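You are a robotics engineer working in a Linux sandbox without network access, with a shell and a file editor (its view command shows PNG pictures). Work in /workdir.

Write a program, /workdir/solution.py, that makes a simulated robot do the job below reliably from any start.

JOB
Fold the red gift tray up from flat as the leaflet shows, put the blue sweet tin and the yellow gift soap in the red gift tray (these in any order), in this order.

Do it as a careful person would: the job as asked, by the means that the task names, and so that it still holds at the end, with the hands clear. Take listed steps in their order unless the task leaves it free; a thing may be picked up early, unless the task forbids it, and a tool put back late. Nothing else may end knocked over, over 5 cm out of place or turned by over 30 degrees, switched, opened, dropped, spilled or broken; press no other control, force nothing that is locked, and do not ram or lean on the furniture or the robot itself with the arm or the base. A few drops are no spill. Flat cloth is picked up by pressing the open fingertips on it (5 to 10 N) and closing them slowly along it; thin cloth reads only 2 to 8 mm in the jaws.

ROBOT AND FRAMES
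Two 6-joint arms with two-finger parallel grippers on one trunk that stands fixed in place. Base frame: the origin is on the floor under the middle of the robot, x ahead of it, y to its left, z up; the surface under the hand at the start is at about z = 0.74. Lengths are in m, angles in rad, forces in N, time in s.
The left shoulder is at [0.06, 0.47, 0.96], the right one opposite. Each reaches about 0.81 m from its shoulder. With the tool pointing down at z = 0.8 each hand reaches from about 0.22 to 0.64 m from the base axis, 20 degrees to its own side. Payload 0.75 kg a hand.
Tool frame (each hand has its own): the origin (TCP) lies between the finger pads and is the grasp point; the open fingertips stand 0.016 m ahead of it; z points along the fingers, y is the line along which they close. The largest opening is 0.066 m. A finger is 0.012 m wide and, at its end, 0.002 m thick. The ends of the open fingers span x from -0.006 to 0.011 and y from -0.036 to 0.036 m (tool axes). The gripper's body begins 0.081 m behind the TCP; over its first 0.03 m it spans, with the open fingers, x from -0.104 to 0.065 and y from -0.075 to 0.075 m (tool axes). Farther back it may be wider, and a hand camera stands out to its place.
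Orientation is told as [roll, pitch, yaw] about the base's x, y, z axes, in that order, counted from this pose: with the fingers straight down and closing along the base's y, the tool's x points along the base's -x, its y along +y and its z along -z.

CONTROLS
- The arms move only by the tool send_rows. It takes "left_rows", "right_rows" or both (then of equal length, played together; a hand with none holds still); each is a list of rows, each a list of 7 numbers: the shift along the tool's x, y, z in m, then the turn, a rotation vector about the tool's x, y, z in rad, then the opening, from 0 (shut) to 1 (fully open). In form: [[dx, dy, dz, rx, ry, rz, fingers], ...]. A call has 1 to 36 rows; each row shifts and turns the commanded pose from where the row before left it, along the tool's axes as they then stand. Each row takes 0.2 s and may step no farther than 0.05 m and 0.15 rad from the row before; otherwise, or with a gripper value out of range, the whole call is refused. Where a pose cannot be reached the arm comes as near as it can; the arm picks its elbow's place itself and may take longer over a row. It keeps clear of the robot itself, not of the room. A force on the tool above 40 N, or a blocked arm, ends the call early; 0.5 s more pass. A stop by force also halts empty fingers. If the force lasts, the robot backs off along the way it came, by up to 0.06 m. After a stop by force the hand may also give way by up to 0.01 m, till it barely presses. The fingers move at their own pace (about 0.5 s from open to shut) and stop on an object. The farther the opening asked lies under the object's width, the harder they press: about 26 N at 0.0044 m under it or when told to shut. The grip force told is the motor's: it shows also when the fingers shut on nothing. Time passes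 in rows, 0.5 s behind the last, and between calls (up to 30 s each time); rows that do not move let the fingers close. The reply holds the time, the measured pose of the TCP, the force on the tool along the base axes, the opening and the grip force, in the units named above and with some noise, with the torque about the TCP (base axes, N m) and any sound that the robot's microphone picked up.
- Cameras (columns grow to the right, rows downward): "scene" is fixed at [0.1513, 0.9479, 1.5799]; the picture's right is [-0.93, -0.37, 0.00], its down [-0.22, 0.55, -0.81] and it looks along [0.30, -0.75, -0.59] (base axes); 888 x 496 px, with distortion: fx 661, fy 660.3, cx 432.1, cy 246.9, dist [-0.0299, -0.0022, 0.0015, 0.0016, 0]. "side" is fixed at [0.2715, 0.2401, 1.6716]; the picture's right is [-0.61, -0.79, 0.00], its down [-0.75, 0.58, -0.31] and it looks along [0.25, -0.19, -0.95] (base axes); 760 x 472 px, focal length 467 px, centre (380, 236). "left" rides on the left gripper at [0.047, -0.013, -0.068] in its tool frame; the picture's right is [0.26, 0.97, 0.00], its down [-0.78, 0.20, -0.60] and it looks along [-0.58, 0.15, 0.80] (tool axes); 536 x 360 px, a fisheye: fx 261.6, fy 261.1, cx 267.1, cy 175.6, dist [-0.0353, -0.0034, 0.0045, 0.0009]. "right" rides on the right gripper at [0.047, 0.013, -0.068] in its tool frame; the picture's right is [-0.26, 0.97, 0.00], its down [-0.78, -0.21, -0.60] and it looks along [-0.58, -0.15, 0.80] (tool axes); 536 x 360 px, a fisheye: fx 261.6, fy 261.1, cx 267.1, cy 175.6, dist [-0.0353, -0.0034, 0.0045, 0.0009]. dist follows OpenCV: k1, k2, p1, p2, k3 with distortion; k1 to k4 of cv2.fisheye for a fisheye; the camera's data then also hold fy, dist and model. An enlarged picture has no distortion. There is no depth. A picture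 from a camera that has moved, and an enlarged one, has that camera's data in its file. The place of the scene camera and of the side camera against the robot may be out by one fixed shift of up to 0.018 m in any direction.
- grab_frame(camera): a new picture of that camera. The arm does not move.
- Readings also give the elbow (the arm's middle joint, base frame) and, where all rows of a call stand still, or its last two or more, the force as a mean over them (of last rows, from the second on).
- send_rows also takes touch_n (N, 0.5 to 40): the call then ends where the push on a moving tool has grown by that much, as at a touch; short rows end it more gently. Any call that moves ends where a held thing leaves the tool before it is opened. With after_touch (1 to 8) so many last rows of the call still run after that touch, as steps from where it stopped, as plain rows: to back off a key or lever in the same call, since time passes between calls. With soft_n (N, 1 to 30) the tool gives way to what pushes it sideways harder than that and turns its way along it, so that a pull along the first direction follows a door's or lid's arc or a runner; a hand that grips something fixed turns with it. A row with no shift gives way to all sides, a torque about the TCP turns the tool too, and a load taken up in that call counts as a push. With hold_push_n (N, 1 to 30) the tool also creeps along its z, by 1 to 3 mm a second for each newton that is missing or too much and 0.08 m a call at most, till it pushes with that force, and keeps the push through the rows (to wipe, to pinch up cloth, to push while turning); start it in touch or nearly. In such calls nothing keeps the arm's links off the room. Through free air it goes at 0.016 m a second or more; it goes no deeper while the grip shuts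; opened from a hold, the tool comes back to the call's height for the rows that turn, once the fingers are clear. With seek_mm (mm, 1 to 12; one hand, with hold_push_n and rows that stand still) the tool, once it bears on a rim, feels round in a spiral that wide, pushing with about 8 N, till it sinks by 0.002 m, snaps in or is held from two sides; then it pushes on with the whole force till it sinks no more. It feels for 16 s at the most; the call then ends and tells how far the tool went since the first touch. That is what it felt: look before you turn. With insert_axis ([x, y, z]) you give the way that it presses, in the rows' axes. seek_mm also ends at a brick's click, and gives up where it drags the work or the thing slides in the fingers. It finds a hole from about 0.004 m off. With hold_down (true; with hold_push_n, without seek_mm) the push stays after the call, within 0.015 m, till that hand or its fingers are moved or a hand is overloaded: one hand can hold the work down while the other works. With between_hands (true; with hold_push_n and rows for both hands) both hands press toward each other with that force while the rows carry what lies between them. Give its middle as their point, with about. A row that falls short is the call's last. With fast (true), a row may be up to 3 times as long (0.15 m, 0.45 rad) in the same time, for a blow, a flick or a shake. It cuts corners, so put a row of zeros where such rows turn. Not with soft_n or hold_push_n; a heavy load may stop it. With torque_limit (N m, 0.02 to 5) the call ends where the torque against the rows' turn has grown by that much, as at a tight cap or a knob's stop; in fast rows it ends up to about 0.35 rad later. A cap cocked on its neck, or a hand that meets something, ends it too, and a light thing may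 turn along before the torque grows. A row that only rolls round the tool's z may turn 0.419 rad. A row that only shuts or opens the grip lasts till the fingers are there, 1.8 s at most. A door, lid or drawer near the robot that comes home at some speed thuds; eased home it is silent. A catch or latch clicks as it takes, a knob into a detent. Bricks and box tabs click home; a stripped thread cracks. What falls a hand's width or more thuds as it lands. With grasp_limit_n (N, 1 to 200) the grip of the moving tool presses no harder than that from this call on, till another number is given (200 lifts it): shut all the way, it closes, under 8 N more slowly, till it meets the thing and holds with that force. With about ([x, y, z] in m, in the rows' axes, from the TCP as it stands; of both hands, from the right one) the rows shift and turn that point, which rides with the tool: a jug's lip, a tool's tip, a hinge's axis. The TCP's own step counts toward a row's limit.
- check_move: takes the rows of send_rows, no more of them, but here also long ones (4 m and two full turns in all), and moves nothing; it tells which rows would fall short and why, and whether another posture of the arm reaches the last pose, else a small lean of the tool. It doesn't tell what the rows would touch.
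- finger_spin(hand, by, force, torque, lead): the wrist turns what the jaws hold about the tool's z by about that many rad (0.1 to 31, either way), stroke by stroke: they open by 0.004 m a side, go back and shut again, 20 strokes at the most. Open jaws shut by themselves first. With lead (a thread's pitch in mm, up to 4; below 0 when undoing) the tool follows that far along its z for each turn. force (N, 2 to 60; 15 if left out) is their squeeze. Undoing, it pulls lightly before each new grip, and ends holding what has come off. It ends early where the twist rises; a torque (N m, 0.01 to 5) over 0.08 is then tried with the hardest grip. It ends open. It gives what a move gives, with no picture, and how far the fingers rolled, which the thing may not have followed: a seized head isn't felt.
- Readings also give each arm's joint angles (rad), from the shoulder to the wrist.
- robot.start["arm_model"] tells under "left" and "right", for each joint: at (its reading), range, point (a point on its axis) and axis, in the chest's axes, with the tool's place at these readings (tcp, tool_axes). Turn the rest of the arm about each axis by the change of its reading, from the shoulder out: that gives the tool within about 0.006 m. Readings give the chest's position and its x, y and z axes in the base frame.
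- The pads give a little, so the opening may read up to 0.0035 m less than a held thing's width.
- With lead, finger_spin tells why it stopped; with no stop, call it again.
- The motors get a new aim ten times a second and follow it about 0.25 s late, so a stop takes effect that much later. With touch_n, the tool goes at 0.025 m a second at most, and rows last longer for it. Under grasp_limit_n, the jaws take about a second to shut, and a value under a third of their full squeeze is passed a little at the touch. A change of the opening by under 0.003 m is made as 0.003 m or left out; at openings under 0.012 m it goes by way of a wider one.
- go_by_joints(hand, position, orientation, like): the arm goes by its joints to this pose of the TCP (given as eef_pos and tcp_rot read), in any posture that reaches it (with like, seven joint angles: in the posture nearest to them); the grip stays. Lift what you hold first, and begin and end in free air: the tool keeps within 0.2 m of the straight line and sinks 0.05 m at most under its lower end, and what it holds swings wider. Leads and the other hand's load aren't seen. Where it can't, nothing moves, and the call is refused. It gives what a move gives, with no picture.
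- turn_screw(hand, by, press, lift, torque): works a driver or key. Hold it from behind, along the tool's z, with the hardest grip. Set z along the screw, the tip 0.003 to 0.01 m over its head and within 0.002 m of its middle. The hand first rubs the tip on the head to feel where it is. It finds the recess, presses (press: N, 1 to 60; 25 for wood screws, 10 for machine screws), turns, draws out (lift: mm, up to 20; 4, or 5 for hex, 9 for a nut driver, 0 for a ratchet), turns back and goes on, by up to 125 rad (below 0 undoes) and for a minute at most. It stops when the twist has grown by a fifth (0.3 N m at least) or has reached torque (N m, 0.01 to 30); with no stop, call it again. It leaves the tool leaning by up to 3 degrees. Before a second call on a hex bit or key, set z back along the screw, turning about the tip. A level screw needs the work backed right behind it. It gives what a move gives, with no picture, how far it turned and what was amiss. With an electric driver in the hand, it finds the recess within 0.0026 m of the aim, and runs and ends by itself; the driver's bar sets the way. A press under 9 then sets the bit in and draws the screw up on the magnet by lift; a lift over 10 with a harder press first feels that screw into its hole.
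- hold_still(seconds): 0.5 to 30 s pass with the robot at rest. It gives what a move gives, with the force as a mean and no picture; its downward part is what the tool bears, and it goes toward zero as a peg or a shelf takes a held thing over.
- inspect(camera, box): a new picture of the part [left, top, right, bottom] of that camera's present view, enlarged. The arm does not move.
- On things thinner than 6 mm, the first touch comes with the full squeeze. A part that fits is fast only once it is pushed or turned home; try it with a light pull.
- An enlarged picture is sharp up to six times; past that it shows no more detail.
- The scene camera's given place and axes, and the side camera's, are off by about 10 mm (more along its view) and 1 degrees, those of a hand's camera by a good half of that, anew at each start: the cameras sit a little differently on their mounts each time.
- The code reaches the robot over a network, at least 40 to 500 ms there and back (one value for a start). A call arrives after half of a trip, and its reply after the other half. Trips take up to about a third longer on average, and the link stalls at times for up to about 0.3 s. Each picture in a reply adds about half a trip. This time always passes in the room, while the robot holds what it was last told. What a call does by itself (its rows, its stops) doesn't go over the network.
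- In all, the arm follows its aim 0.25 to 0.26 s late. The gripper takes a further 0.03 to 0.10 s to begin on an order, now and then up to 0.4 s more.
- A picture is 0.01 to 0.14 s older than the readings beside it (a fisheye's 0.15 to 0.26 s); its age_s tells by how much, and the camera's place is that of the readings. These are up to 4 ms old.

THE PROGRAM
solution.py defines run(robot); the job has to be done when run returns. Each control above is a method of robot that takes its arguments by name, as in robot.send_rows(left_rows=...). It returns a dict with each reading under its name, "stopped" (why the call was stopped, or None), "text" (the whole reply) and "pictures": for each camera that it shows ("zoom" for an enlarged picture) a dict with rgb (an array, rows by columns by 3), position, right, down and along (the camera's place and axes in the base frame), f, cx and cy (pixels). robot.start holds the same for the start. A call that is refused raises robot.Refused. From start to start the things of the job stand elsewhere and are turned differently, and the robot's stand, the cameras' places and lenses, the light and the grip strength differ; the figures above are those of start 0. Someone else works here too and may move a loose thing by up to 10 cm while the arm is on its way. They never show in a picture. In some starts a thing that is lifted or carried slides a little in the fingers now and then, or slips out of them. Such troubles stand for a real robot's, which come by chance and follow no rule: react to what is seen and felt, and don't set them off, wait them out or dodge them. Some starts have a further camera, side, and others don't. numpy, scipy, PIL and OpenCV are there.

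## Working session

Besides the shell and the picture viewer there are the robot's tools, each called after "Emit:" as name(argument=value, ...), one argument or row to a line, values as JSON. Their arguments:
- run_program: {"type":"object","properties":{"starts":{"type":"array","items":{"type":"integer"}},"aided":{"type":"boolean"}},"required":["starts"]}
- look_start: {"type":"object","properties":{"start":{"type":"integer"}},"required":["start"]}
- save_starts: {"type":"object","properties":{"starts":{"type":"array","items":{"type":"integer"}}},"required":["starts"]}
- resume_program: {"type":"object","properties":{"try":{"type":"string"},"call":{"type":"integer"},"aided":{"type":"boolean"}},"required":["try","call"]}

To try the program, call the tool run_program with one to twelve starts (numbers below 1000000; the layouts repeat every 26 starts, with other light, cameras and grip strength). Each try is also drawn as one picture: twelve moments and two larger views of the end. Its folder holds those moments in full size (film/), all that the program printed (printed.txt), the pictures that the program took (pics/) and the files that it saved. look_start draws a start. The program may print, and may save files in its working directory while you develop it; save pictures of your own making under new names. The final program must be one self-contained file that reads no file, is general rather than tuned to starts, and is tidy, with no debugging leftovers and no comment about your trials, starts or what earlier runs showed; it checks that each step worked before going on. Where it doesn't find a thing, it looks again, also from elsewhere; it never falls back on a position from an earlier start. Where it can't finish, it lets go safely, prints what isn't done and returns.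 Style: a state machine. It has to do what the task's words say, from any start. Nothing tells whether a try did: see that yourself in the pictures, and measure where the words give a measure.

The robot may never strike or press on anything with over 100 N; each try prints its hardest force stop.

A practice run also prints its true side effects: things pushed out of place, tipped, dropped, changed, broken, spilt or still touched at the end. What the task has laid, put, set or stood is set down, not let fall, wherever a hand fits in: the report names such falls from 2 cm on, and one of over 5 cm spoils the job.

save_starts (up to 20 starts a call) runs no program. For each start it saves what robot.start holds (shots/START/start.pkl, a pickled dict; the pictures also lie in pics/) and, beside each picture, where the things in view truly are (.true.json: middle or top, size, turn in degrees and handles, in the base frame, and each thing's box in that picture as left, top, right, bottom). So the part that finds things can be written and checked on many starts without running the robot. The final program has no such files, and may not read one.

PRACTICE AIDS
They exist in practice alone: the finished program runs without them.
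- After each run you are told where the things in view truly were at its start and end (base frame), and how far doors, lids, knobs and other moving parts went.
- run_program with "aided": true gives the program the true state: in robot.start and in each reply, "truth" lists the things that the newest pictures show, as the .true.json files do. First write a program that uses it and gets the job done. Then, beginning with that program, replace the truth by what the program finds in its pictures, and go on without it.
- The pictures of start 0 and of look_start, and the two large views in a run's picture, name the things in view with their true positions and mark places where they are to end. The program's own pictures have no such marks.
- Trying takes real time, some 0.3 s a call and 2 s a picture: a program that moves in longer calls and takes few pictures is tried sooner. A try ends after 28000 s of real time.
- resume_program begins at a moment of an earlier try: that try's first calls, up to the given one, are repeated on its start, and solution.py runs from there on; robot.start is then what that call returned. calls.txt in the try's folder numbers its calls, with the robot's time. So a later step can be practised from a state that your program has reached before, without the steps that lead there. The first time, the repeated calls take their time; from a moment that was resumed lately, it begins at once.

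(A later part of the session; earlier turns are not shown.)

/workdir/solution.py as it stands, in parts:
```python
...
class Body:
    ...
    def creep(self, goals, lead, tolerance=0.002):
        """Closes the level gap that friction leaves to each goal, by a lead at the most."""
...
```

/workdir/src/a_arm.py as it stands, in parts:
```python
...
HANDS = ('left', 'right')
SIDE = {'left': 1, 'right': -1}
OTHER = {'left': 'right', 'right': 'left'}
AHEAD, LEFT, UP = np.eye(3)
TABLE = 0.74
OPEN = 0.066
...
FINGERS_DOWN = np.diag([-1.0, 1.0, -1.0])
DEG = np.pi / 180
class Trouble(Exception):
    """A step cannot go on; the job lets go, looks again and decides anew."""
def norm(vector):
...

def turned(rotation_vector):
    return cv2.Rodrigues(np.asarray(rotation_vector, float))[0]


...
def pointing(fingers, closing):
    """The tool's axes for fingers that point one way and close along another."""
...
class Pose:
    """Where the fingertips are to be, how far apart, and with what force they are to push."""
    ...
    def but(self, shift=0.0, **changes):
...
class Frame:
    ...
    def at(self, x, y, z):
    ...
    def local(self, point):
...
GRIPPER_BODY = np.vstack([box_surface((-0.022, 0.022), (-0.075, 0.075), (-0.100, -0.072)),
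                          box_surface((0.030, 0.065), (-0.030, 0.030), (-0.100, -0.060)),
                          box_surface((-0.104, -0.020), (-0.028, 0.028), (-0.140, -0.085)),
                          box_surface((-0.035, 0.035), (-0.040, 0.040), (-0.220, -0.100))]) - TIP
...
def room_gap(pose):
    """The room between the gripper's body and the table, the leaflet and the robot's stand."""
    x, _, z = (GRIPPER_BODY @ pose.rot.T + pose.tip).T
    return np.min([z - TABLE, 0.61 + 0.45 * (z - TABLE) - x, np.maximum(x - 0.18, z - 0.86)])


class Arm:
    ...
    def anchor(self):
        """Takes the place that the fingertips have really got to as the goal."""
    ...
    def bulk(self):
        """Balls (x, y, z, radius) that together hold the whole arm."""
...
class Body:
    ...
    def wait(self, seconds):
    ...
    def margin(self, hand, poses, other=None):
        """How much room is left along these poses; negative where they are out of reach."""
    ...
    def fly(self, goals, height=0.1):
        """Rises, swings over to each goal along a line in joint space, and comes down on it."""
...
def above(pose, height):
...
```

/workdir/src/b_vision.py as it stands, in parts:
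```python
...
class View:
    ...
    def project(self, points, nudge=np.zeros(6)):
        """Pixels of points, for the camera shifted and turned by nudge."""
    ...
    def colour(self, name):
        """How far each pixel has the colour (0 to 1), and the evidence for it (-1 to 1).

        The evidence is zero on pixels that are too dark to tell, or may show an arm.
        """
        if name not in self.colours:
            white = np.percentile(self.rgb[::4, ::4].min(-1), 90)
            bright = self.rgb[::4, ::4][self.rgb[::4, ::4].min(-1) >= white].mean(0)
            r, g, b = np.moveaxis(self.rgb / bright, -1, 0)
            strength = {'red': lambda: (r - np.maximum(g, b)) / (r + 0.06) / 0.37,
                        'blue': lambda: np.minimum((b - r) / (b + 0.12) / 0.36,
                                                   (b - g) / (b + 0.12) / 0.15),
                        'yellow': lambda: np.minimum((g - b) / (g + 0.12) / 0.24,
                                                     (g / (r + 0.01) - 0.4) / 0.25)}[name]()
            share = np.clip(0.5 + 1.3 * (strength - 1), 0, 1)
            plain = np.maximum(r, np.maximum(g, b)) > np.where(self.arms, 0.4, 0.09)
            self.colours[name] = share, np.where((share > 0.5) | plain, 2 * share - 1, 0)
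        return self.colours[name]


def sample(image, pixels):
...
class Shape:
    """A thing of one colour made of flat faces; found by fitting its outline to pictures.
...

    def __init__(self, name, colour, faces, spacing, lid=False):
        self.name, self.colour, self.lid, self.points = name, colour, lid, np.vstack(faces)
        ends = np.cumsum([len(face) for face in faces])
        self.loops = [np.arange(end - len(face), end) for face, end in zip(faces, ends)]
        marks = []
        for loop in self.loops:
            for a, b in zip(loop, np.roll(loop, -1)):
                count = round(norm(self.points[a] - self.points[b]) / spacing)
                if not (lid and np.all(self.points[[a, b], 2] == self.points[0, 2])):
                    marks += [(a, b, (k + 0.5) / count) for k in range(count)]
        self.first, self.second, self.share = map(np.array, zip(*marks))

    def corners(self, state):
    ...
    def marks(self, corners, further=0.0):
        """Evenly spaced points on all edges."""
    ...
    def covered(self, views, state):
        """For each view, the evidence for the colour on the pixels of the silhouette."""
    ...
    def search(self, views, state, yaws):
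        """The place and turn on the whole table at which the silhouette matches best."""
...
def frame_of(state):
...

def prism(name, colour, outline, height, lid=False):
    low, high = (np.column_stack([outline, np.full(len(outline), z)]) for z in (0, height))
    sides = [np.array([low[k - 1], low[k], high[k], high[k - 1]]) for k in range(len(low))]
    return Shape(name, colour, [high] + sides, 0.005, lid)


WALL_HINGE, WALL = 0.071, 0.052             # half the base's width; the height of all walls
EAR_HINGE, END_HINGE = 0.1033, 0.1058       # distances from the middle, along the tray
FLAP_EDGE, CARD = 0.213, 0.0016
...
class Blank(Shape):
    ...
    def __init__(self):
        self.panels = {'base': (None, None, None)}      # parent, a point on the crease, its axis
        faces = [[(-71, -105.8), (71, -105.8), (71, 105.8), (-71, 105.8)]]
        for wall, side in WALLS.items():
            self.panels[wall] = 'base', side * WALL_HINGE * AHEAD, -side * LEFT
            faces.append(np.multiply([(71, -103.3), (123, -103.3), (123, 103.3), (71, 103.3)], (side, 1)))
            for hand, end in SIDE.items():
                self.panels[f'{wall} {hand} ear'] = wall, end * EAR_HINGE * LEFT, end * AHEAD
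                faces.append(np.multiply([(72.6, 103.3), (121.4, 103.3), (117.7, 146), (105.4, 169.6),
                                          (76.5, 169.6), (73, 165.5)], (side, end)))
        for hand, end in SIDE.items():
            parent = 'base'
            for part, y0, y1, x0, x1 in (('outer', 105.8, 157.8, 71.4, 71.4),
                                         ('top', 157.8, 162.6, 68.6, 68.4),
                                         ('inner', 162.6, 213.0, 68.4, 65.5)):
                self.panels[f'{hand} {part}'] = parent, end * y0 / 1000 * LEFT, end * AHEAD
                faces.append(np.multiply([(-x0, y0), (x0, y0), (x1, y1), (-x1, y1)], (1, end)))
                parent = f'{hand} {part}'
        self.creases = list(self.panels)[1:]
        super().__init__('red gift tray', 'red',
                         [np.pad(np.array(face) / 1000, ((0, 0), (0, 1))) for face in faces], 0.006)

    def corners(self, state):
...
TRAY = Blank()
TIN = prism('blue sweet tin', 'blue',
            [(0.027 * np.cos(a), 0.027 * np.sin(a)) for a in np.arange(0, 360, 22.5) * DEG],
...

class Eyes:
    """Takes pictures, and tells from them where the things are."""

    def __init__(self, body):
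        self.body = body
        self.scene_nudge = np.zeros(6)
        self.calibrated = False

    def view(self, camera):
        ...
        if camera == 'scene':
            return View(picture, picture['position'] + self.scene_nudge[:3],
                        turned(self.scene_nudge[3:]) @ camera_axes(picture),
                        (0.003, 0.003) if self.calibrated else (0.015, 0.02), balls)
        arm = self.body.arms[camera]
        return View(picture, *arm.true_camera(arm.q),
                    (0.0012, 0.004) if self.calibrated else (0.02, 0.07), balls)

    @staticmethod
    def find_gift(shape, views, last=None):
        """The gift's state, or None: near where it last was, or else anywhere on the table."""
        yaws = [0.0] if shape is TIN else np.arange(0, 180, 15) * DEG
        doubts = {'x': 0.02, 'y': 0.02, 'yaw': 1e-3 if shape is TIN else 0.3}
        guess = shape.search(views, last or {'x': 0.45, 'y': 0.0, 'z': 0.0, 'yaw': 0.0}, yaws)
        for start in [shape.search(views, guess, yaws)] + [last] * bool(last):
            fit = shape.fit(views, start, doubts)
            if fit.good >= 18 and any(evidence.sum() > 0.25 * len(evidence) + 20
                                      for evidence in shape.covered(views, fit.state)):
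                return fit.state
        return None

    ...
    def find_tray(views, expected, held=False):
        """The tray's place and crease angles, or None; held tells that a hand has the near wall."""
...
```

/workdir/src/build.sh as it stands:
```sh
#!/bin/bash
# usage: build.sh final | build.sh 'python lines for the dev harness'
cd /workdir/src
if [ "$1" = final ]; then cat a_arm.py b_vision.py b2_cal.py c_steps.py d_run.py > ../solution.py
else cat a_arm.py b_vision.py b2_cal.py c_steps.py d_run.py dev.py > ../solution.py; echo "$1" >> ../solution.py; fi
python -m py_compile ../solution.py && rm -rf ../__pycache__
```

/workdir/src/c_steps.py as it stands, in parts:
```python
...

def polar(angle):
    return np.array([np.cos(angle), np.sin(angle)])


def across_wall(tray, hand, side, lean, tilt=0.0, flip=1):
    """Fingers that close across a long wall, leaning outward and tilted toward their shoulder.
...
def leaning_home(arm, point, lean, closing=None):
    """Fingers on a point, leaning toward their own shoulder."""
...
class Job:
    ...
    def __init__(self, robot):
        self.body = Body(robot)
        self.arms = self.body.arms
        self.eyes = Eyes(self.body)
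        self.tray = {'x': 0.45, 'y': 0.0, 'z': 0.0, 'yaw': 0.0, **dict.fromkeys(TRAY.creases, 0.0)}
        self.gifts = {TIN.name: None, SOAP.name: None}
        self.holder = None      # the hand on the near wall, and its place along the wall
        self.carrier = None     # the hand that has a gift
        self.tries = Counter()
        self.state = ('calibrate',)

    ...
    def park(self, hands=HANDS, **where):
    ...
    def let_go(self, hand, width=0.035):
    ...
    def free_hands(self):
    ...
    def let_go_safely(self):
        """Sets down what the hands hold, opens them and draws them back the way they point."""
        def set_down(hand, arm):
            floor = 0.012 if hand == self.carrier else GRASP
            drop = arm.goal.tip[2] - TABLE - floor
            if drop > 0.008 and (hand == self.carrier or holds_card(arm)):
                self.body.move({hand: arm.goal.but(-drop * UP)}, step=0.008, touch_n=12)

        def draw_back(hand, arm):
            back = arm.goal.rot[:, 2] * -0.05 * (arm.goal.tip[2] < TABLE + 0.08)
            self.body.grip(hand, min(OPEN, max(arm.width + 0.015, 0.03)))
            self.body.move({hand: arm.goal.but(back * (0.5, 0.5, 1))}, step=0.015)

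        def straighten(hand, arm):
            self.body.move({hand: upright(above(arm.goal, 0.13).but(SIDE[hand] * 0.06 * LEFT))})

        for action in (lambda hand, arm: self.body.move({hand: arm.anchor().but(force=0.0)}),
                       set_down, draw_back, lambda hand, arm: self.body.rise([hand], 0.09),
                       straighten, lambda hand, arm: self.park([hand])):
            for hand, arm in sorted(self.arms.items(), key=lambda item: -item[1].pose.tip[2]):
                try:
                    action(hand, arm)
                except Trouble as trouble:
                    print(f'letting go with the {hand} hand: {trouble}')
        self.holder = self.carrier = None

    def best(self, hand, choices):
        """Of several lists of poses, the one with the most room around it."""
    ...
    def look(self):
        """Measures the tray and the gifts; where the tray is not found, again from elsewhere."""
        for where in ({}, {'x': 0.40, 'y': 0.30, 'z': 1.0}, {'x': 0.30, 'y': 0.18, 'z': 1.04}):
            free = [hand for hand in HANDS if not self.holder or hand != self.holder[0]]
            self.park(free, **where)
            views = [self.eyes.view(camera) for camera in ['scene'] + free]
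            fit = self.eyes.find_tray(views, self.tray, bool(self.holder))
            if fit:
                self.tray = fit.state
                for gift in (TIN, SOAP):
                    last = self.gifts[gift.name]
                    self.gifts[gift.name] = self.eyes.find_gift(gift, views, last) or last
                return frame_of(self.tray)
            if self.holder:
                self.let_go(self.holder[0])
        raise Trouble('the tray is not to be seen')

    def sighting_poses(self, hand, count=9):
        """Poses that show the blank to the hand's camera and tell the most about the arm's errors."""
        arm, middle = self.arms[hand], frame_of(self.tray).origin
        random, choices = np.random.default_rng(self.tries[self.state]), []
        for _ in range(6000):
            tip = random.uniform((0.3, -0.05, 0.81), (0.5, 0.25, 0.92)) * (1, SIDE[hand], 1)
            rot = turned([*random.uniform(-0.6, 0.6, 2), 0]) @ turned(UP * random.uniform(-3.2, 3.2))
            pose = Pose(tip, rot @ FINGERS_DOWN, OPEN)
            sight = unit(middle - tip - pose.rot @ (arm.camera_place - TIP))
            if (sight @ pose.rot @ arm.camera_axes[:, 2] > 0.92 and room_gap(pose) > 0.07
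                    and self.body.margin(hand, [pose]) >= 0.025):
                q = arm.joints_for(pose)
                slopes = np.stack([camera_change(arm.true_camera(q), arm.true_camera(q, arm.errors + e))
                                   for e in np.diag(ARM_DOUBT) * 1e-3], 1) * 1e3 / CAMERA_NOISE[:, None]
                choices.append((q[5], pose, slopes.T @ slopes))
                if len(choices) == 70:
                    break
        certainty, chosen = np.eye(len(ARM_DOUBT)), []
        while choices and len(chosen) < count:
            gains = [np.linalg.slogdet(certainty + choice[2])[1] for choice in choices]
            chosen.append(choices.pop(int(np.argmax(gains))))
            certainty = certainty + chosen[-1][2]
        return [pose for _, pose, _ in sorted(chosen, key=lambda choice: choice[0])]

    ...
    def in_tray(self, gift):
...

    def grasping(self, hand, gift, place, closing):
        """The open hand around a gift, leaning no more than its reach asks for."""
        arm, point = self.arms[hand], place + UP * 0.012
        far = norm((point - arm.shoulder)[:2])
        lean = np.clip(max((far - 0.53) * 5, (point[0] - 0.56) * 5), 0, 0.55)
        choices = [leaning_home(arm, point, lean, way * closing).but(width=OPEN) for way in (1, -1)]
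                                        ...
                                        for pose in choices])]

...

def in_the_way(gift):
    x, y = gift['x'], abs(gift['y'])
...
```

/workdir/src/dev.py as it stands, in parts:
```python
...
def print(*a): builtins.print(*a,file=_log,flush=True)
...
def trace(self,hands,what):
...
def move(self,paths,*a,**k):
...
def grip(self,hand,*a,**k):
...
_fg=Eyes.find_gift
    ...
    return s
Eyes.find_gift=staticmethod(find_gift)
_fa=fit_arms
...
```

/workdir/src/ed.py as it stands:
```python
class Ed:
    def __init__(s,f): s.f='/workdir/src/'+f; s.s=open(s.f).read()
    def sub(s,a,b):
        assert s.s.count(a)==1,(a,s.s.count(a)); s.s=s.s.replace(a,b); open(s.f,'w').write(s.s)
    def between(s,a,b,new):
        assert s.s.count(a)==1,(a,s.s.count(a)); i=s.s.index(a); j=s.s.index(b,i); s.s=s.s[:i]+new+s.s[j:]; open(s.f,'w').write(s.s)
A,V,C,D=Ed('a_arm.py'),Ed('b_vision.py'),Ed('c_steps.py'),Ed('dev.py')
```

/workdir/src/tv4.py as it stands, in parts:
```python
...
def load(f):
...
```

View /workdir/pics/a.png

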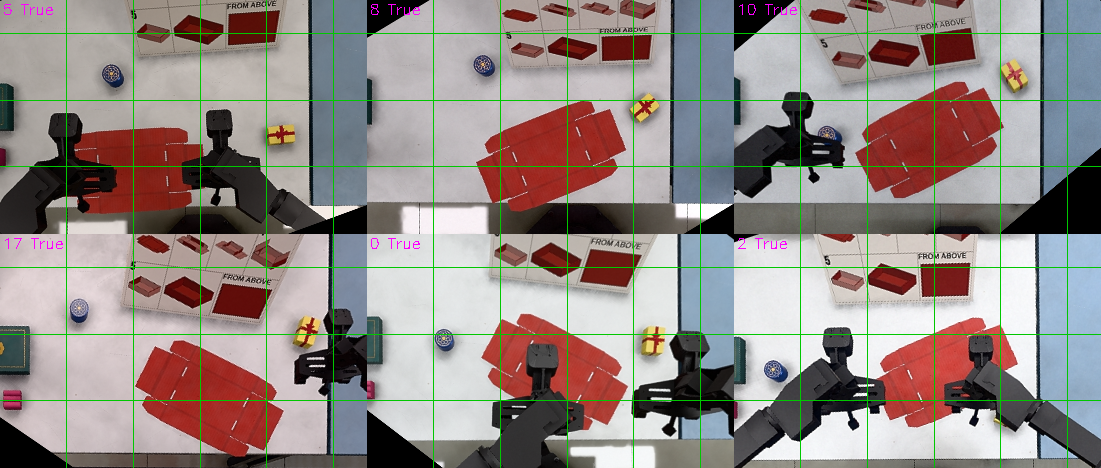

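```bash
cd /workdir/src; cat > e.py <<'E'
from ed import *
A.sub("""    x, _, z = (GRIPPER_BODY @ pose.rot.T + pose.tip).T
    return np.min([z - TABLE, 0.61 + 0.45 * (z - TABLE) - x, np.maximum(x - 0.18, z - 0.86)])""",
"""    x, y, z = (GRIPPER_BODY @ pose.rot.T + pose.tip).T
    return np.min([z - TABLE, np.maximum(x - 0.18, z - 0.86),
                   np.maximum(0.61 + 0.45 * (z - TABLE) - x, np.where(y > 0, y, -y) - 0.13)])""".replace("np.where(y > 0, y, -y)","np.abs(y)"))
V.sub("""                        'yellow': lambda:""","""                        'cool': lambda: ((b - 0.6 * r) / (r + 0.15) / 0.15
                                         * ((b > 0.3) | (self.arms == 0))),
                        'yellow': lambda:""")
V.between("TIN = prism(","class Eyes:",'''ROUND = [0.027 * polar(angle) for angle in np.arange(0, 360, 22.5) * DEG]
OBLONG = [(-0.0375, -0.025), (0.0375, -0.025), (0.0375, 0.025), (-0.0375, 0.025)]
TIN, SOAP = 'blue sweet tin', 'yellow gift soap'
# The tin mirrors: its side is blue when seen from afar, its lid when seen from above.
GIFT_SHAPES = {TIN: [Shape('blue', prism(ROUND, 0.04), 0.005, lid=True),
                     Shape('blue', prism(ROUND, 0.04)[:1], 0.004)],
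               SOAP: [Shape('yellow', prism(OBLONG, 0.032), 0.005)]}
GIFT_TOPS = {TIN: ('cool', 0.04), SOAP: ('yellow', 0.032)}      # colour beside red, and height


''')
V.between("def prism(","WALL_HINGE, WALL =",'''def prism(outline, height):
    """The top and the sides of an upright prism."""
    low, high = (np.column_stack([outline, np.full(len(outline), z)]) for z in (0, height))
    return [high] + [np.array([low[k - 1], low[k], high[k], high[k - 1]]) for k in range(len(low))]


''')
V.sub("def __init__(self, name, colour, faces, spacing, lid=False):\n        self.name, self.colour, self.lid, self.points = name, colour, lid, np.vstack(faces)","def __init__(self, colour, faces, spacing, lid=False):\n        self.colour, self.lid, self.points = colour, lid, np.vstack(faces)")
V.sub("""super().__init__('red gift tray', 'red',
                         [np.pad(np.array(face) / 1000, ((0, 0), (0, 1))) for face in faces], 0.006)""","""super().__init__('red', [np.pad(face, ((0, 0), (0, 1))) / 1000 for face in faces], 0.006)""")
V.between("    def find_gift(shape","    @staticmethod\n    def find_tray",'''    def find_gift(name, views, last=None):
        """The gift's state, or None: anywhere on the table, or else near where it last was."""
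        yaws = [0.0] if name == TIN else np.arange(0, 180, 15) * DEG
        doubts = {'x': 0.02, 'y': 0.02, 'yaw': 1e-3 if name == TIN else 0.3}
        fits = []
        for shape in GIFT_SHAPES[name]:
            guess = shape.search(views, last or {'x': 0.45, 'y': 0.0, 'z': 0.0, 'yaw': 0.0}, yaws)
            for start in [shape.search(views, guess, yaws)] + [last] * bool(last):
                fit = shape.fit(views, start, doubts)
                if fit.good >= 18 and any((evidence > 0).sum() > 0.4 * len(evidence) + 20
                                          for evidence in shape.covered(views, fit.state)):
                    fits.append(fit)
                    break
        return max(fits, key=lambda fit: fit.good * fit.share).state if fits else None

    @staticmethod
    def find_inside(name, views, tray):
        """The state of a gift whose top shows against the red inside of the tray, or None."""
        colour, height = GIFT_TOPS[name]
        places = np.array([tray.at(x / 1000, y / 1000, height)
                           for x, y in product(range(-45, 46, 5), range(-80, 81, 5))])
        disc = np.array([(x / 1000, y / 1000, 0) for x, y in product(range(-20, 21, 4), repeat=2)
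                         if np.hypot(x, y) <= 20])
        points = (places[:, None] + disc).reshape(-1, 3)
        shares = np.mean([sample(view.colour(colour)[0],
                                 view.project(points).reshape(len(places), -1, 2)).mean(1)
                          for view in views], 0)
        x, y, _ = places[np.argmax(shares)]
        return {'x': x, 'y': y, 'z': 0.0, 'yaw': tray.yaw} if shares.max() > 0.35 else None

''')
C.sub('''def polar(angle):
    return np.array([np.cos(angle), np.sin(angle)])


''','')
A.sub("def turned(rotation_vector):",'''def polar(angle):
    return np.array([np.cos(angle), np.sin(angle)])


def turned(rotation_vector):''')
C.sub("{TIN.name: None, SOAP.name: None}","{TIN: None, SOAP: None}")
C.between("                for gift in (TIN, SOAP):","                return frame_of(self.tray)","""                self.gifts = {name: self.locate(name, views) for name in self.gifts}
""")
C.sub("    def sighting_poses(",'''    def locate(self, name, views):
        """Where a gift is: in the folded tray, on the table, or, if hidden, where it was seen."""
        last = self.gifts[name]
        if all(map(self.end_is_locked, HANDS)):
            inside = self.eyes.find_inside(name, views[1:], frame_of(self.tray))
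            if inside:
                return inside
        return self.eyes.find_gift(name, views, last) or (None if self.in_tray(last) else last)

    def sighting_poses(''')
C.between("    def grasping(self","def in_the_way(gift):",'''    def grasping(self, hand, name):
        """The open hand around a gift, leaning toward its shoulder no more than it has to."""
        arm, place = self.arms[hand], frame_of(self.gifts[name])
        away = place.origin - arm.shoulder
        closing = place.along if name == SOAP else np.cross(UP, away)
        for lean in np.arange(0, 0.75, 0.1):
            poses = [leaning_home(arm, place.origin, lean, way * closing) for way in (1, -1)]
            for pose in sorted(poses, key=lambda pose: pose.rot[:, 0] @ away):
                pose = pose.but(UP * max(0.012, 0.005 + abs(pose.rot[2, 1]) * OPEN / 2), width=OPEN)
                if self.body.margin(hand, [above(drawn_back(pose), 0.1), pose]) > 0.016:
                    return pose
        raise Trouble(f'the {name} is out of reach')

    def seek_gift(self, name):
        """Looks down on the table from one place after another until the gift shows."""
        for hand, (x, y) in product(HANDS, ((0.3, 0.3), (0.48, 0.3), (0.4, 0.05))):
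            self.body.fly({hand: Pose(np.array([x, SIDE[hand] * y, 0.97]), FINGERS_DOWN, OPEN)})
            self.gifts[name] = self.locate(name, [self.eyes.view(c) for c in ('scene', hand)])
            self.park([hand])
            if self.gifts[name]:
                return
        raise Trouble(f'the {name} is not to be seen')

    def pick_up(self, name):
        """Hovers over the gift until it shows where it was aimed at, and grips it."""
        body, hand = self.body, 'left' if self.gifts[name]['y'] > 0 else 'right'
        for attempt in range(5):
            aimed = self.grasping(hand, name)
            body.fly({hand: drawn_back(aimed)}, 0.075 if attempt else 0.1)
            self.gifts[name] = self.eyes.find_gift(name, [self.eyes.view(hand)], self.gifts[name])
            if not self.gifts[name]:
                raise Trouble(f'the {name} is no longer where it was')
            pose = self.grasping(hand, name)
            if attempt and norm(pose.tip - aimed.tip) < 0.006 and np.trace(pose.rot.T @ aimed.rot) > 2.97:
                break
        else:
            raise Trouble(f'the {name} does not stay in one place')
        body.move({hand: [drawn_back(pose, 0.05), pose]}, step=0.01)
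        body.grip(hand, 0.02, 12)
        body.wait(0.5)
        if not holds_gift(self.arms[hand]):
            raise Trouble(f'the {name} is not in the fingers')
        self.carrier = hand
        self.arms[hand].anchor()
        return hand

    def carry(self, hand, name, place, closings, height):
        """Takes the held gift to the place, level as it stood, and sets it down there."""
        body, arm = self.body, self.arms[hand]
        tip, lean = place + UP * (arm.goal.tip[2] - TABLE), turned(LEFT * pitch_of(arm.goal))
        goals = [arm.goal.but(tip=tip, rot=pointing(-UP, closing) @ lean) for closing in closings]
        goals.sort(key=lambda goal: -np.trace(goal.rot.T @ arm.goal.rot))
        goal = goals[self.best(hand, [[above(goal, height), goal] for goal in goals])]
        self.gifts[name] = None
        body.fly({hand: above(goal, height)}, height)
        if not holds_gift(arm):
            self.carrier = None
            raise Trouble(f'the {name} slipped out')
        body.move({hand: goal.but(force=-3 * UP)}, step=0.008)
        self.gifts[name] = {'x': tip[0], 'y': tip[1], 'z': 0.0,
                            'yaw': np.arctan2(-goal.rot[0, 1], goal.rot[1, 1])}
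        arm.anchor()
        self.let_go(hand, OPEN)
        self.carrier = None

    def set_aside(self, name):
        """Moves a gift to a free spot at the side that an upright hand can reach."""
        self.free_hands()
        hand, edges = self.pick_up(name), cKDTree(TRAY.marks(TRAY.corners(self.tray)))
        others = [frame_of(state).origin for key, state in self.gifts.items() if state and key != name]
        spots = [np.array([x, SIDE[hand] * y, TABLE])
                 for x, y in ((0.52, 0.335), (0.56, 0.335), (0.50, 0.34), (0.60, 0.335), (0.47, 0.33))]
        spot = max(spots, key=lambda spot: min(0.05, edges.query(spot)[0],
                                               *[norm(spot - other) - 0.05 for other in others]))
        flat = max(self.tray[crease] for crease in TRAY.creases) < 10 * DEG
        self.carry(hand, name, spot, (LEFT, -LEFT), 0.035 if flat else 0.085)

    def put_in(self, name):
        self.free_hands()
        if not self.gifts[name]:
            return self.seek_gift(name)
        if abs(pitch_of(self.grasping('left' if self.gifts[name]['y'] > 0 else 'right', name))) > 0.25:
            return 'set_aside', name
        hand = self.pick_up(name)
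        fit = self.eyes.find_tray([self.eyes.view(c) for c in ('scene', OTHER[hand])], self.tray)
        if not fit:
            raise Trouble('the tray is not to be seen')
        taken = [frame_of(self.tray).local(frame_of(state).origin)[1]
                 for key, state in self.gifts.items() if key != name and self.in_tray(state)]
        self.tray, tray = fit.state, frame_of(fit.state)
        side = -np.sign(taken[0]) if taken else SIDE[hand]
        self.carry(hand, name, tray.at(0, side * 0.047, CARD), (tray.across, -tray.across), 0.085)


def drawn_back(pose, distance=0.075):
    return pose.but(-distance * pose.rot[:, 2])


def pitch_of(pose):
    """How far the hand leans about the line along which its fingers close."""
    return np.arctan2(pose.rot[2, 0], -pose.rot[2, 2])


def holds_gift(arm):
    return 0.026 < arm.width < 0.063


''')
D.between("def find_gift(shape","Eyes.find_gift=",'''def find_gift(name,views,last=None):
    s=_fg(name,views,last); t=[x for x in DEV['truth'] if x['name']==name]
    e=np.array([s['x'],s['y']])-t[0]['centre'][:2] if s and t else None
    close=sys._getframe(1).f_code.co_name!='locate'
    if close: pickle.dump(([({**v.lens,'rgb':cv2.imencode('.png',v.lens['rgb'])[1]},v.place,v.axes,v.doubt,np.vstack([a.bulk() for a in DEV['job'].arms.values()]).astype(np.float32)) for v in views],last,s,name,DEV['truth']),open(f"gift{DEV['n']:04d}.pkl",'wb'))
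    if close or (e is not None and norm(e)>0.025) or not s: print('   gift',name[:4],s and f"{s['x']:.3f} {s['y']:.3f}",'err',e is not None and (e*1000).round())
    return s
''')
E
python e.py; ./build.sh final; python - <<'E'
import sys; sys.argv=['x']
exec(open('tv4.py').read().split("if __name__")[0])
# pitch check
p=Pose(np.zeros(3),pointing(-UP,LEFT)@turned(LEFT*0.3)); print('pitch',pitch_of(p))
for f in sorted(glob.glob('../runs/064_start1/look*.pkl'))[-4:]+sorted(glob.glob('../runs/057_start[58]/look00*.pkl')):
    r=load(f)
    if not r: continue
    views,exp,st,S,tr=r; o=f[8:]
    for n in (TIN,SOAP):
        t=[x for x in tr if x['name']==n][0]['centre']; g=Eyes.find_gift(n,views); i=Eyes.find_inside(n,views[1:],frame_of(st)) if '064' in f else None
        o+=f" | {n[:4]} {g and (np.array([g['x']-t[0]-st['x']+S['x'],g['y']-t[1]-st['y']+S['y']])*1000).round()} in {i and (round(i['x'],3),round(i['y'],3))}"
    print(o)
E
```

```text
pitch 0.3
064_start1/look0309.pkl | blue [3. 2.] in None | yell [-0. -1.] in None
064_start1/look0320.pkl | blue [4. 9.] in None | yell [-1.  1.] in None
064_start1/look0329.pkl | blue None in (np.float64(0.402), np.float64(0.031)) | yell [-0. -1.] in None
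064_start1/look0360.pkl | blue None in (np.float64(0.397), np.float64(0.026)) | yell [-0. -1.] in None
057_start5/look0048.pkl | blue [ 7. -2.] in None | yell [-6. -1.] in None
057_start5/look0066.pkl | blue [ 7. -2.] in None | yell [-6. -1.] in None
057_start5/look0074.pkl | blue [10. -2.] in None | yell [-4. -1.] in None
057_start8/look0048.pkl | blue [6. 2.] in None | yell [1. 0.] in None
057_start8/look0066.pkl | blue [6. 3.] in None | yell [-0.  1.] in None
057_start8/look0077.pkl | blue [6. 2.] in None | yell [1. 1.] in None
057_start8/look0089.pkl | blue [6. 2.] in None | yell [0. 1.] in None
```

```bash
cd /workdir/src; cat > e.py <<'E'
from ed import *
C.sub("""        body.move({hand: [drawn_back(pose, 0.05), pose]}, step=0.01)
""","""        body.move({hand: drawn_back(pose, 0.04)}, step=0.01)
        body.creep({hand: drawn_back(pose, 0.04)}, 0.008)
        body.move({hand: pose}, step=0.007)
""")
C.between("    def carry(self","    def set_aside(",'''    def bring(self, hand, name, place, closings, height):
        """Takes the held gift, level as it stood, over the place. Returns the pose down there."""
        arm = self.arms[hand]
        lean = turned(LEFT * pitch_of(arm.goal))
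        goals = [arm.goal.but(tip=place + UP * self.grip_height, rot=pointing(-UP, closing) @ lean)
                 for closing in closings]
        goals.sort(key=lambda goal: -np.trace(goal.rot.T @ arm.goal.rot))
        goal = goals[self.best(hand, [[above(goal, height), goal] for goal in goals])]
        self.gifts[name] = None
        self.body.fly({hand: above(goal, height)}, height)
        if not holds_gift(arm):
            self.carrier = None
            raise Trouble(f'the {name} slipped out')
        return goal

    def set_down(self, hand, name, goal):
        self.body.move({hand: goal.but(force=-3 * UP)}, step=0.008)
        self.gifts[name] = {'x': goal.tip[0], 'y': goal.tip[1], 'z': 0.0,
                            'yaw': np.arctan2(-goal.rot[0, 1], goal.rot[1, 1])}
        self.arms[hand].anchor()
        self.let_go(hand, OPEN)
        self.carrier = None

''')
C.sub("""        self.carrier = hand
        self.arms[hand].anchor()
""","""        self.carrier, self.grip_height = hand, self.arms[hand].anchor().tip[2] - TABLE
""")
C.sub("""        self.carrier = None     # the hand that has a gift
""","""        self.carrier = None     # the hand that has a gift
        self.grip_height = 0.0  # ... and how far over the gift's foot
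""")
C.sub("self.carry(hand, name, spot, (LEFT, -LEFT), 0.035 if flat else 0.085)","self.set_down(hand, name, self.bring(hand, name, spot, (LEFT, -LEFT), 0.035 if flat else 0.085))")
C.between("        hand = self.pick_up(name)\n        fit =","def drawn_back(",'''        hand, tray = self.pick_up(name), frame_of(self.tray)
        taken = [tray.local(frame_of(state).origin)[1] for key, state in self.gifts.items()
                 if key != name and self.in_tray(state)]
        y = 0.047 * (-np.sign(taken[0]) if taken else SIDE[hand])
        for _ in range(4):
            goal = self.bring(hand, name, tray.at(0, y, CARD), (tray.across, -tray.across), 0.085)
            fit = self.eyes.find_tray([self.eyes.view(c) for c in ('scene', *HANDS)], self.tray)
            if not fit:
                raise Trouble('the tray is not to be seen')
            self.tray.update({key: fit.state[key] for key in ('x', 'y', 'yaw')})
            tray = frame_of(self.tray)
            if norm((tray.at(0, y, 0) - goal.tip)[:2]) < 0.008:
                return self.set_down(hand, name, goal)
        raise Trouble('the tray does not stay in one place')


''')
E
python e.py; python - <<'E'
s=open('/workdir/src/c_steps.py').read()
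s=s.replace("        def set_down(hand, arm):","        def lower(hand, arm):").replace("                       set_down, draw_back,","                       lower, draw_back,")
open('/workdir/src/c_steps.py','w').write(s)
E
./build.sh "STOP=lambda j:DEV['t']>1500 or j.tries[j.state]>3 and j.state[0] not in('survey','drag_blank')"; python -m pyflakes ../solution.py 2>&1 | head
```

```text
python3.13: No module named pyflakes
```

Emit:
run_program(
  starts=[8,10,2,16],
  aided=true,
)

```text
start 8: the program ran to its end; ended at 989 s after 369 calls; force stops 2, the hardest at 40 N; side effects: none; picture: runs/065_start8/film.png
truly, at the start (base frame, m): red gift tray middle [0.419, 0.028, 0.741], turned 112.0 degrees; blue sweet tin middle [0.679, 0.221, 0.76], turned 138.0 degrees; red gift tray inside top [0.416, 0.026, 0.742], turned 112.0 degrees; yellow gift soap middle [0.561, -0.246, 0.756], turned -50.0 degrees; watch pillow middle [0.43, 0.695, 0.758], turned -90.0 degrees; ring pad middle [0.43, 0.605, 0.758], turned -90.0 degrees; lantern panel middle [0.609, -0.74, 0.796], turned -90.0 degrees; lantern panel middle [0.646, -0.74, 0.796], turned -90.0 degrees; teal box lid middle [0.575, 0.65, 0.763], turned -90.0 degrees; battery candle middle [0.62, -0.61, 0.768], turned -90.0 degrees; lantern panel middle [0.683, -0.74, 0.796], turned -90.0 degrees; panel rack middle [0.665, -0.74, 0.752], turned -90.0 degrees
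truly, at the end (base frame, m): red gift tray middle [0.381, 0.021, 0.741], turned 90.0 degrees; blue sweet tin middle [0.679, 0.221, 0.76], turned 138.0 degrees; red gift tray inside top [0.377, 0.021, 0.742], turned 90.0 degrees; yellow gift soap middle [0.504, -0.342, 0.756], turned 0.0 degrees; red gift tray right inner wall middle [0.38, 0.14, 0.802], turned to 65.7 degrees (shut 90.0, open 0.0); red gift tray left inner wall middle [0.382, -0.143, 0.799], turned to 1.2 degrees (shut 90.0, open 0.0); red gift tray right wall top middle [0.38, 0.16, 0.784], turned to 24.6 degrees (shut 90.0, open 0.0); red gift tray right back ear middle [0.334, 0.125, 0.773], turned to 88.9 degrees (shut 90.0, open 0.0); red gift tray left wall top middle [0.382, -0.124, 0.779], turned to 1.1 degrees (shut 90.0, open 0.0); red gift tray right outer wall middle [0.38, 0.143, 0.762], turned to 52.0 degrees (shut 90.0, open 0.0); red gift tray left back ear middle [0.335, -0.083, 0.773], turned to 88.3 degrees (shut 90.0, open 0.0); red gift tray right front ear middle [0.425, 0.125, 0.772], turned to 89.6 degrees (shut 90.0, open 0.0); red gift tray left outer wall middle [0.382, -0.103, 0.759], turned to 43.5 degrees (shut 90.0, open 0.0); red gift tray left front ear middle [0.427, -0.082, 0.772], turned to 88.9 degrees (shut 90.0, open 0.0); red gift tray back wall middle [0.303, 0.021, 0.766], turned to 76.0 degrees (shut 90.0, open 0.0); red gift tray front wall middle [0.457, 0.022, 0.766], turned to 77.3 degrees (shut 90.0, open 0.0)
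truly, parts that move: red gift tray right inner wall turns from 90 (shut) to 0 (open) degrees: 0 at the start, 0 to 126.9 on the way, 65.7 at the end; red gift tray right wall top turns from 90 (shut) to 0 (open) degrees: 0 at the start, -0.1 to 69.9 on the way, 24.6 at the end; red gift tray right outer wall turns from 90 (shut) to 0 (open) degrees: 0 at the start, 0 to 91 on the way, 52 at the end; red gift tray right front ear turns from 90 (shut) to 0 (open) degrees: 0 at the start, -1.6 to 150 on the way, 89.6 at the end; red gift tray left back ear turns from 90 (shut) to 0 (open) degrees: 0 at the start, -0.5 to 148.5 on the way, 88.3 at the end; red gift tray right back ear turns from 90 (shut) to 0 (open) degrees: 0 at the start, -0.3 to 148.9 on the way, 88.9 at the end; red gift tray left inner wall turns from 90 (shut) to 0 (open) degrees: 0 at the start, 0 to 6.3 on the way, 1.2 at the end; red gift tray left wall top turns from 90 (shut) to 0 (open) degrees: 0 at the start, -0.2 to 6.8 on the way, 1.1 at the end

start 10: the program ran to its end; ended at 796 s after 314 calls; force stops 2, the hardest at 40 N; side effects: none; picture: runs/065_start10/film.png
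truly, at the start (base frame, m): red gift tray middle [0.468, 0.002, 0.741], turned -63.0 degrees; blue sweet tin middle [0.47, 0.285, 0.76], turned 39.0 degrees; red gift tray inside top [0.471, 0.004, 0.742], turned -63.0 degrees; yellow gift soap middle [0.65, -0.247, 0.756], turned -147.0 degrees; red gift tray left inner wall middle [0.382, 0.17, 0.741], turned to 0.0 degrees (shut 90.0, open 0.0); red gift tray left wall top middle [0.395, 0.145, 0.741], turned to 0.0 degrees (shut 90.0, open 0.0); red gift tray left outer wall middle [0.408, 0.119, 0.741], turned to 0.0 degrees (shut 90.0, open 0.0); red gift tray left back ear middle [0.491, 0.166, 0.741], turned to 0.0 degrees (shut 90.0, open 0.0); red gift tray left front ear middle [0.321, 0.079, 0.741], turned to 0.0 degrees (shut 90.0, open 0.0); red gift tray back wall middle [0.554, 0.046, 0.741], turned to 0.0 degrees (shut 90.0, open 0.0); red gift tray front wall middle [0.381, -0.042, 0.741], turned to 0.0 degrees (shut 90.0, open 0.0); lantern panel middle [0.609, -0.74, 0.796], turned -90.0 degrees; lantern panel middle [0.646, -0.74, 0.796], turned -90.0 degrees; battery candle middle [0.62, -0.61, 0.768], turned -90.0 degrees; lantern panel middle [0.683, -0.74, 0.796], turned -90.0 degrees; panel rack middle [0.665, -0.74, 0.752], turned -90.0 degrees
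truly, at the end (base frame, m): red gift tray middle [0.405, -0.025, 0.741], turned -97.0 degrees; blue sweet tin middle [0.513, 0.331, 0.76], turned 62.0 degrees; red gift tray inside top [0.409, -0.026, 0.742], turned -97.0 degrees; yellow gift soap middle [0.65, -0.247, 0.756], turned -147.0 degrees; red gift tray right front ear middle [0.346, -0.124, 0.772], turned to 87.8 degrees (shut 90.0, open 0.0); red gift tray right inner wall middle [0.382, -0.212, 0.741], turned to 0.1 degrees (shut 90.0, open 0.0); red gift tray right wall top middle [0.386, -0.184, 0.741], turned to -0.1 degrees (shut 90.0, open 0.0); red gift tray right outer wall middle [0.389, -0.156, 0.741], turned to 0.3 degrees (shut 90.0, open 0.0); red gift tray left wall top middle [0.422, 0.119, 0.777], turned to 59.0 degrees (shut 90.0, open 0.0); red gift tray left inner wall middle [0.419, 0.097, 0.792], turned to 49.4 degrees (shut 90.0, open 0.0); red gift tray right back ear middle [0.438, -0.135, 0.773], turned to 87.4 degrees (shut 90.0, open 0.0); red gift tray left front ear middle [0.371, 0.082, 0.772], turned to 91.4 degrees (shut 90.0, open 0.0); red gift tray left outer wall middle [0.42, 0.1, 0.758], turned to 39.8 degrees (shut 90.0, open 0.0); red gift tray front wall middle [0.328, -0.016, 0.766], turned to 76.0 degrees (shut 90.0, open 0.0); red gift tray left back ear middle [0.463, 0.073, 0.773], turned to 88.5 degrees (shut 90.0, open 0.0); red gift tray back wall middle [0.482, -0.034, 0.766], turned to 75.3 degrees (shut 90.0, open 0.0)
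truly, parts that move: red gift tray left inner wall turns from 90 (shut) to 0 (open) degrees: 0 at the start, -0.2 to 107.6 on the way, 49.4 at the end; red gift tray left wall top turns from 90 (shut) to 0 (open) degrees: 0 at the start, -0.4 to 103.9 on the way, 59 at the end; red gift tray left outer wall turns from 90 (shut) to 0 (open) degrees: 0 at the start, 0 to 91.1 on the way, 39.8 at the end; red gift tray left back ear turns from 90 (shut) to 0 (open) degrees: 0 at the start, 0 to 148.7 on the way, 88.5 at the end; red gift tray left front ear turns from 90 (shut) to 0 (open) degrees: 0 at the start, -0.2 to 149 on the way, 91.4 at the end; red gift tray back wall turns from 90 (shut) to 0 (open) degrees: 0 at the start, 0 to 128.5 on the way, 75.3 at the end; red gift tray front wall turns from 90 (shut) to 0 (open) degrees: 0 at the start, 0 to 127.6 on the way, 76 at the end; red gift tray right front ear turns from 90 (shut) to 0 (open) degrees: 0 at the start, -0.1 to 148.8 on the way, 87.8 at the end

start 2: the program ran to its end; ended at 930 s after 352 calls; force stops 0; side effects: gift tray front is still touched; picture: runs/065_start2/film.png
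truly, at the start (base frame, m): red gift tray middle [0.494, -0.047, 0.741], turned -66.0 degrees; blue sweet tin middle [0.491, 0.455, 0.76], turned -33.0 degrees; red gift tray inside top [0.497, -0.045, 0.742], turned -66.0 degrees; yellow gift soap middle [0.352, -0.235, 0.756], turned 67.0 degrees; red gift tray front wall middle [0.405, -0.086, 0.741], turned to 0.0 degrees (shut 90.0, open 0.0); red gift tray left front ear middle [0.352, 0.038, 0.741], turned to 0.0 degrees (shut 90.0, open 0.0); red gift tray right front ear middle [0.46, -0.209, 0.741], turned to 0.0 degrees (shut 90.0, open 0.0); red gift tray left outer wall middle [0.44, 0.074, 0.741], turned to 0.0 degrees (shut 90.0, open 0.0); red gift tray right outer wall middle [0.547, -0.168, 0.741], turned to 0.0 degrees (shut 90.0, open 0.0); red gift tray left inner wall middle [0.418, 0.125, 0.741], turned to 0.0 degrees (shut 90.0, open 0.0); red gift tray left wall top middle [0.429, 0.1, 0.741], turned to 0.0 degrees (shut 90.0, open 0.0); red gift tray right wall top middle [0.558, -0.194, 0.741], turned to 0.0 degrees (shut 90.0, open 0.0); red gift tray right inner wall middle [0.569, -0.219, 0.741], turned to 0.0 degrees (shut 90.0, open 0.0); red gift tray back wall middle [0.582, -0.008, 0.741], turned to 0.0 degrees (shut 90.0, open 0.0); red gift tray left back ear middle [0.527, 0.115, 0.741], turned to 0.0 degrees (shut 90.0, open 0.0); red gift tray right back ear middle [0.635, -0.132, 0.741], turned to 0.0 degrees (shut 90.0, open 0.0)
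truly, at the end (base frame, m): red gift tray middle [0.394, -0.015, 0.741], turned -90.0 degrees; blue sweet tin middle [0.491, 0.455, 0.76], turned -33.0 degrees; red gift tray inside top [0.398, -0.015, 0.742], turned -90.0 degrees; yellow gift soap middle [0.523, -0.33, 0.756], turned 0.0 degrees; red gift tray front wall middle [0.322, -0.015, 0.767], turned to 88.0 degrees (shut 90.0, open 0.0); red gift tray left front ear middle [0.353, 0.081, 0.767], turned to 103.4 degrees (shut 90.0, open 0.0); red gift tray left inner wall middle [0.394, 0.086, 0.804], turned to 59.9 degrees (shut 90.0, open 0.0); red gift tray left outer wall middle [0.394, 0.101, 0.765], turned to 67.9 degrees (shut 90.0, open 0.0); red gift tray left wall top middle [0.394, 0.11, 0.792], turned to 28.6 degrees (shut 90.0, open 0.0); red gift tray left back ear middle [0.446, 0.085, 0.776], turned to 96.2 degrees (shut 90.0, open 0.0); red gift tray right front ear middle [0.354, -0.119, 0.767], turned to 89.0 degrees (shut 90.0, open 0.0); red gift tray back wall middle [0.476, -0.015, 0.765], turned to 66.6 degrees (shut 90.0, open 0.0); red gift tray right outer wall middle [0.394, -0.139, 0.76], turned to 45.1 degrees (shut 90.0, open 0.0); red gift tray right inner wall middle [0.394, -0.178, 0.8], turned to 1.4 degrees (shut 90.0, open 0.0); red gift tray right back ear middle [0.446, -0.12, 0.776], turned to 87.1 degrees (shut 90.0, open 0.0); red gift tray right wall top middle [0.394, -0.159, 0.78], turned to 1.4 degrees (shut 90.0, open 0.0)
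truly, parts that move: red gift tray front wall turns from 90 (shut) to 0 (open) degrees: 0 at the start, -0.1 to 127.6 on the way, 88 at the end; red gift tray left front ear turns from 90 (shut) to 0 (open) degrees: 0 at the start, 0 to 172 on the way, 103.4 at the end; red gift tray right front ear turns from 90 (shut) to 0 (open) degrees: 0 at the start, 0 to 149.6 on the way, 89 at the end; red gift tray left outer wall turns from 90 (shut) to 0 (open) degrees: 0 at the start, 0 to 120.8 on the way, 67.9 at the end; red gift tray right outer wall turns from 90 (shut) to 0 (open) degrees: 0 at the start, 0 to 81.4 on the way, 45.1 at the end; red gift tray left inner wall turns from 90 (shut) to 0 (open) degrees: 0 at the start, 0 to 125.6 on the way, 59.9 at the end; red gift tray left wall top turns from 90 (shut) to 0 (open) degrees: 0 at the start, -0.1 to 70 on the way, 28.6 at the end; red gift tray right wall top turns from 90 (shut) to 0 (open) degrees: 0 at the start, -0.2 to 5.3 on the way, 1.4 at the end

start 16: the program ran to its end; ended at 1252 s after 466 calls; force stops 3, the hardest at 41 N; side effects: none; picture: runs/065_start16/film.png
truly, at the start (base frame, m): red gift tray middle [0.378, 0.065, 0.741], turned -79.0 degrees; blue sweet tin middle [0.32, 0.31, 0.76], turned 40.0 degrees; red gift tray inside top [0.382, 0.066, 0.742], turned -79.0 degrees; yellow gift soap middle [0.533, -0.311, 0.756], turned -126.0 degrees; red gift tray left outer wall middle [0.353, 0.195, 0.741], turned to 0.0 degrees (shut 90.0, open 0.0); red gift tray left wall top middle [0.348, 0.222, 0.741], turned to 0.0 degrees (shut 90.0, open 0.0); red gift tray left back ear middle [0.446, 0.216, 0.741], turned to 0.0 degrees (shut 90.0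, open 0.0); red gift tray left inner wall middle [0.342, 0.25, 0.741], turned to 0.0 degrees (shut 90.0, open 0.0); red gift tray right front ear middle [0.31, -0.086, 0.741], turned to 0.0 degrees (shut 90.0, open 0.0); red gift tray left front ear middle [0.258, 0.18, 0.741], turned to 0.0 degrees (shut 90.0, open 0.0); red gift tray right inner wall middle [0.414, -0.12, 0.741], turned to 0.0 degrees (shut 90.0, open 0.0); red gift tray right wall top middle [0.408, -0.092, 0.741], turned to 0.0 degrees (shut 90.0, open 0.0); red gift tray back wall middle [0.473, 0.083, 0.741], turned to 0.0 degrees (shut 90.0, open 0.0); red gift tray right outer wall middle [0.403, -0.065, 0.741], turned to 0.0 degrees (shut 90.0, open 0.0); red gift tray front wall middle [0.283, 0.047, 0.741], turned to 0.0 degrees (shut 90.0, open 0.0); red gift tray right back ear middle [0.497, -0.049, 0.741], turned to 0.0 degrees (shut 90.0, open 0.0)
truly, at the end (base frame, m): red gift tray middle [0.387, -0.013, 0.741], turned -88.0 degrees; blue sweet tin middle [0.519, 0.329, 0.76], turned 71.0 degrees; red gift tray inside top [0.391, -0.013, 0.742], turned -88.0 degrees; yellow gift soap middle [0.533, -0.311, 0.756], turned -126.0 degrees; red gift tray right inner wall middle [0.391, -0.13, 0.803], turned to 45.4 degrees (shut 90.0, open 0.0); red gift tray right wall top middle [0.392, -0.15, 0.785], turned to 44.0 degrees (shut 90.0, open 0.0); red gift tray right front ear middle [0.351, -0.118, 0.766], turned to 88.8 degrees (shut 90.0, open 0.0); red gift tray left wall top middle [0.383, 0.091, 0.793], turned to 87.1 degrees (shut 90.0, open 0.0); red gift tray right outer wall middle [0.391, -0.135, 0.762], turned to 52.1 degrees (shut 90.0, open 0.0); red gift tray left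 front ear middle [0.344, 0.089, 0.766], turned to 89.6 degrees (shut 90.0, open 0.0); red gift tray left outer wall middle [0.383, 0.093, 0.767], turned to 89.5 degrees (shut 90.0, open 0.0); red gift tray left inner wall middle [0.383, 0.088, 0.768], turned to 92.1 degrees (shut 90.0, open 0.0); red gift tray right back ear middle [0.431, -0.116, 0.766], turned to 88.4 degrees (shut 90.0, open 0.0); red gift tray left back ear middle [0.423, 0.092, 0.766], turned to 89.6 degrees (shut 90.0, open 0.0); red gift tray front wall middle [0.316, -0.016, 0.767], turned to 89.4 degrees (shut 90.0, open 0.0); red gift tray back wall middle [0.459, -0.011, 0.767], turned to 88.6 degrees (shut 90.0, open 0.0)
truly, parts that move: red gift tray left outer wall turns from 90 (shut) to 0 (open) degrees: 0 at the start, 0 to 90.6 on the way, 89.5 at the end; red gift tray left wall top turns from 90 (shut) to 0 (open) degrees: 0 at the start, -0.2 to 103.8 on the way, 87.1 at the end; red gift tray left back ear turns from 90 (shut) to 0 (open) degrees: 0 at the start, 0 to 148.7 on the way, 89.6 at the end; red gift tray left inner wall turns from 90 (shut) to 0 (open) degrees: 0 at the start, 0 to 105.8 on the way, 92.1 at the end; red gift tray right front ear turns from 90 (shut) to 0 (open) degrees: 0 at the start, 0 to 148.8 on the way, 88.8 at the end; red gift tray left front ear turns from 90 (shut) to 0 (open) degrees: 0 at the start, -0.4 to 148.4 on the way, 89.6 at the end; red gift tray right inner wall turns from 90 (shut) to 0 (open) degrees: 0 at the start, 0 to 110.1 on the way, 45.4 at the end; red gift tray right wall top turns from 90 (shut) to 0 (open) degrees: 0 at the start, -0.3 to 101.7 on the way, 44 at the end
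```

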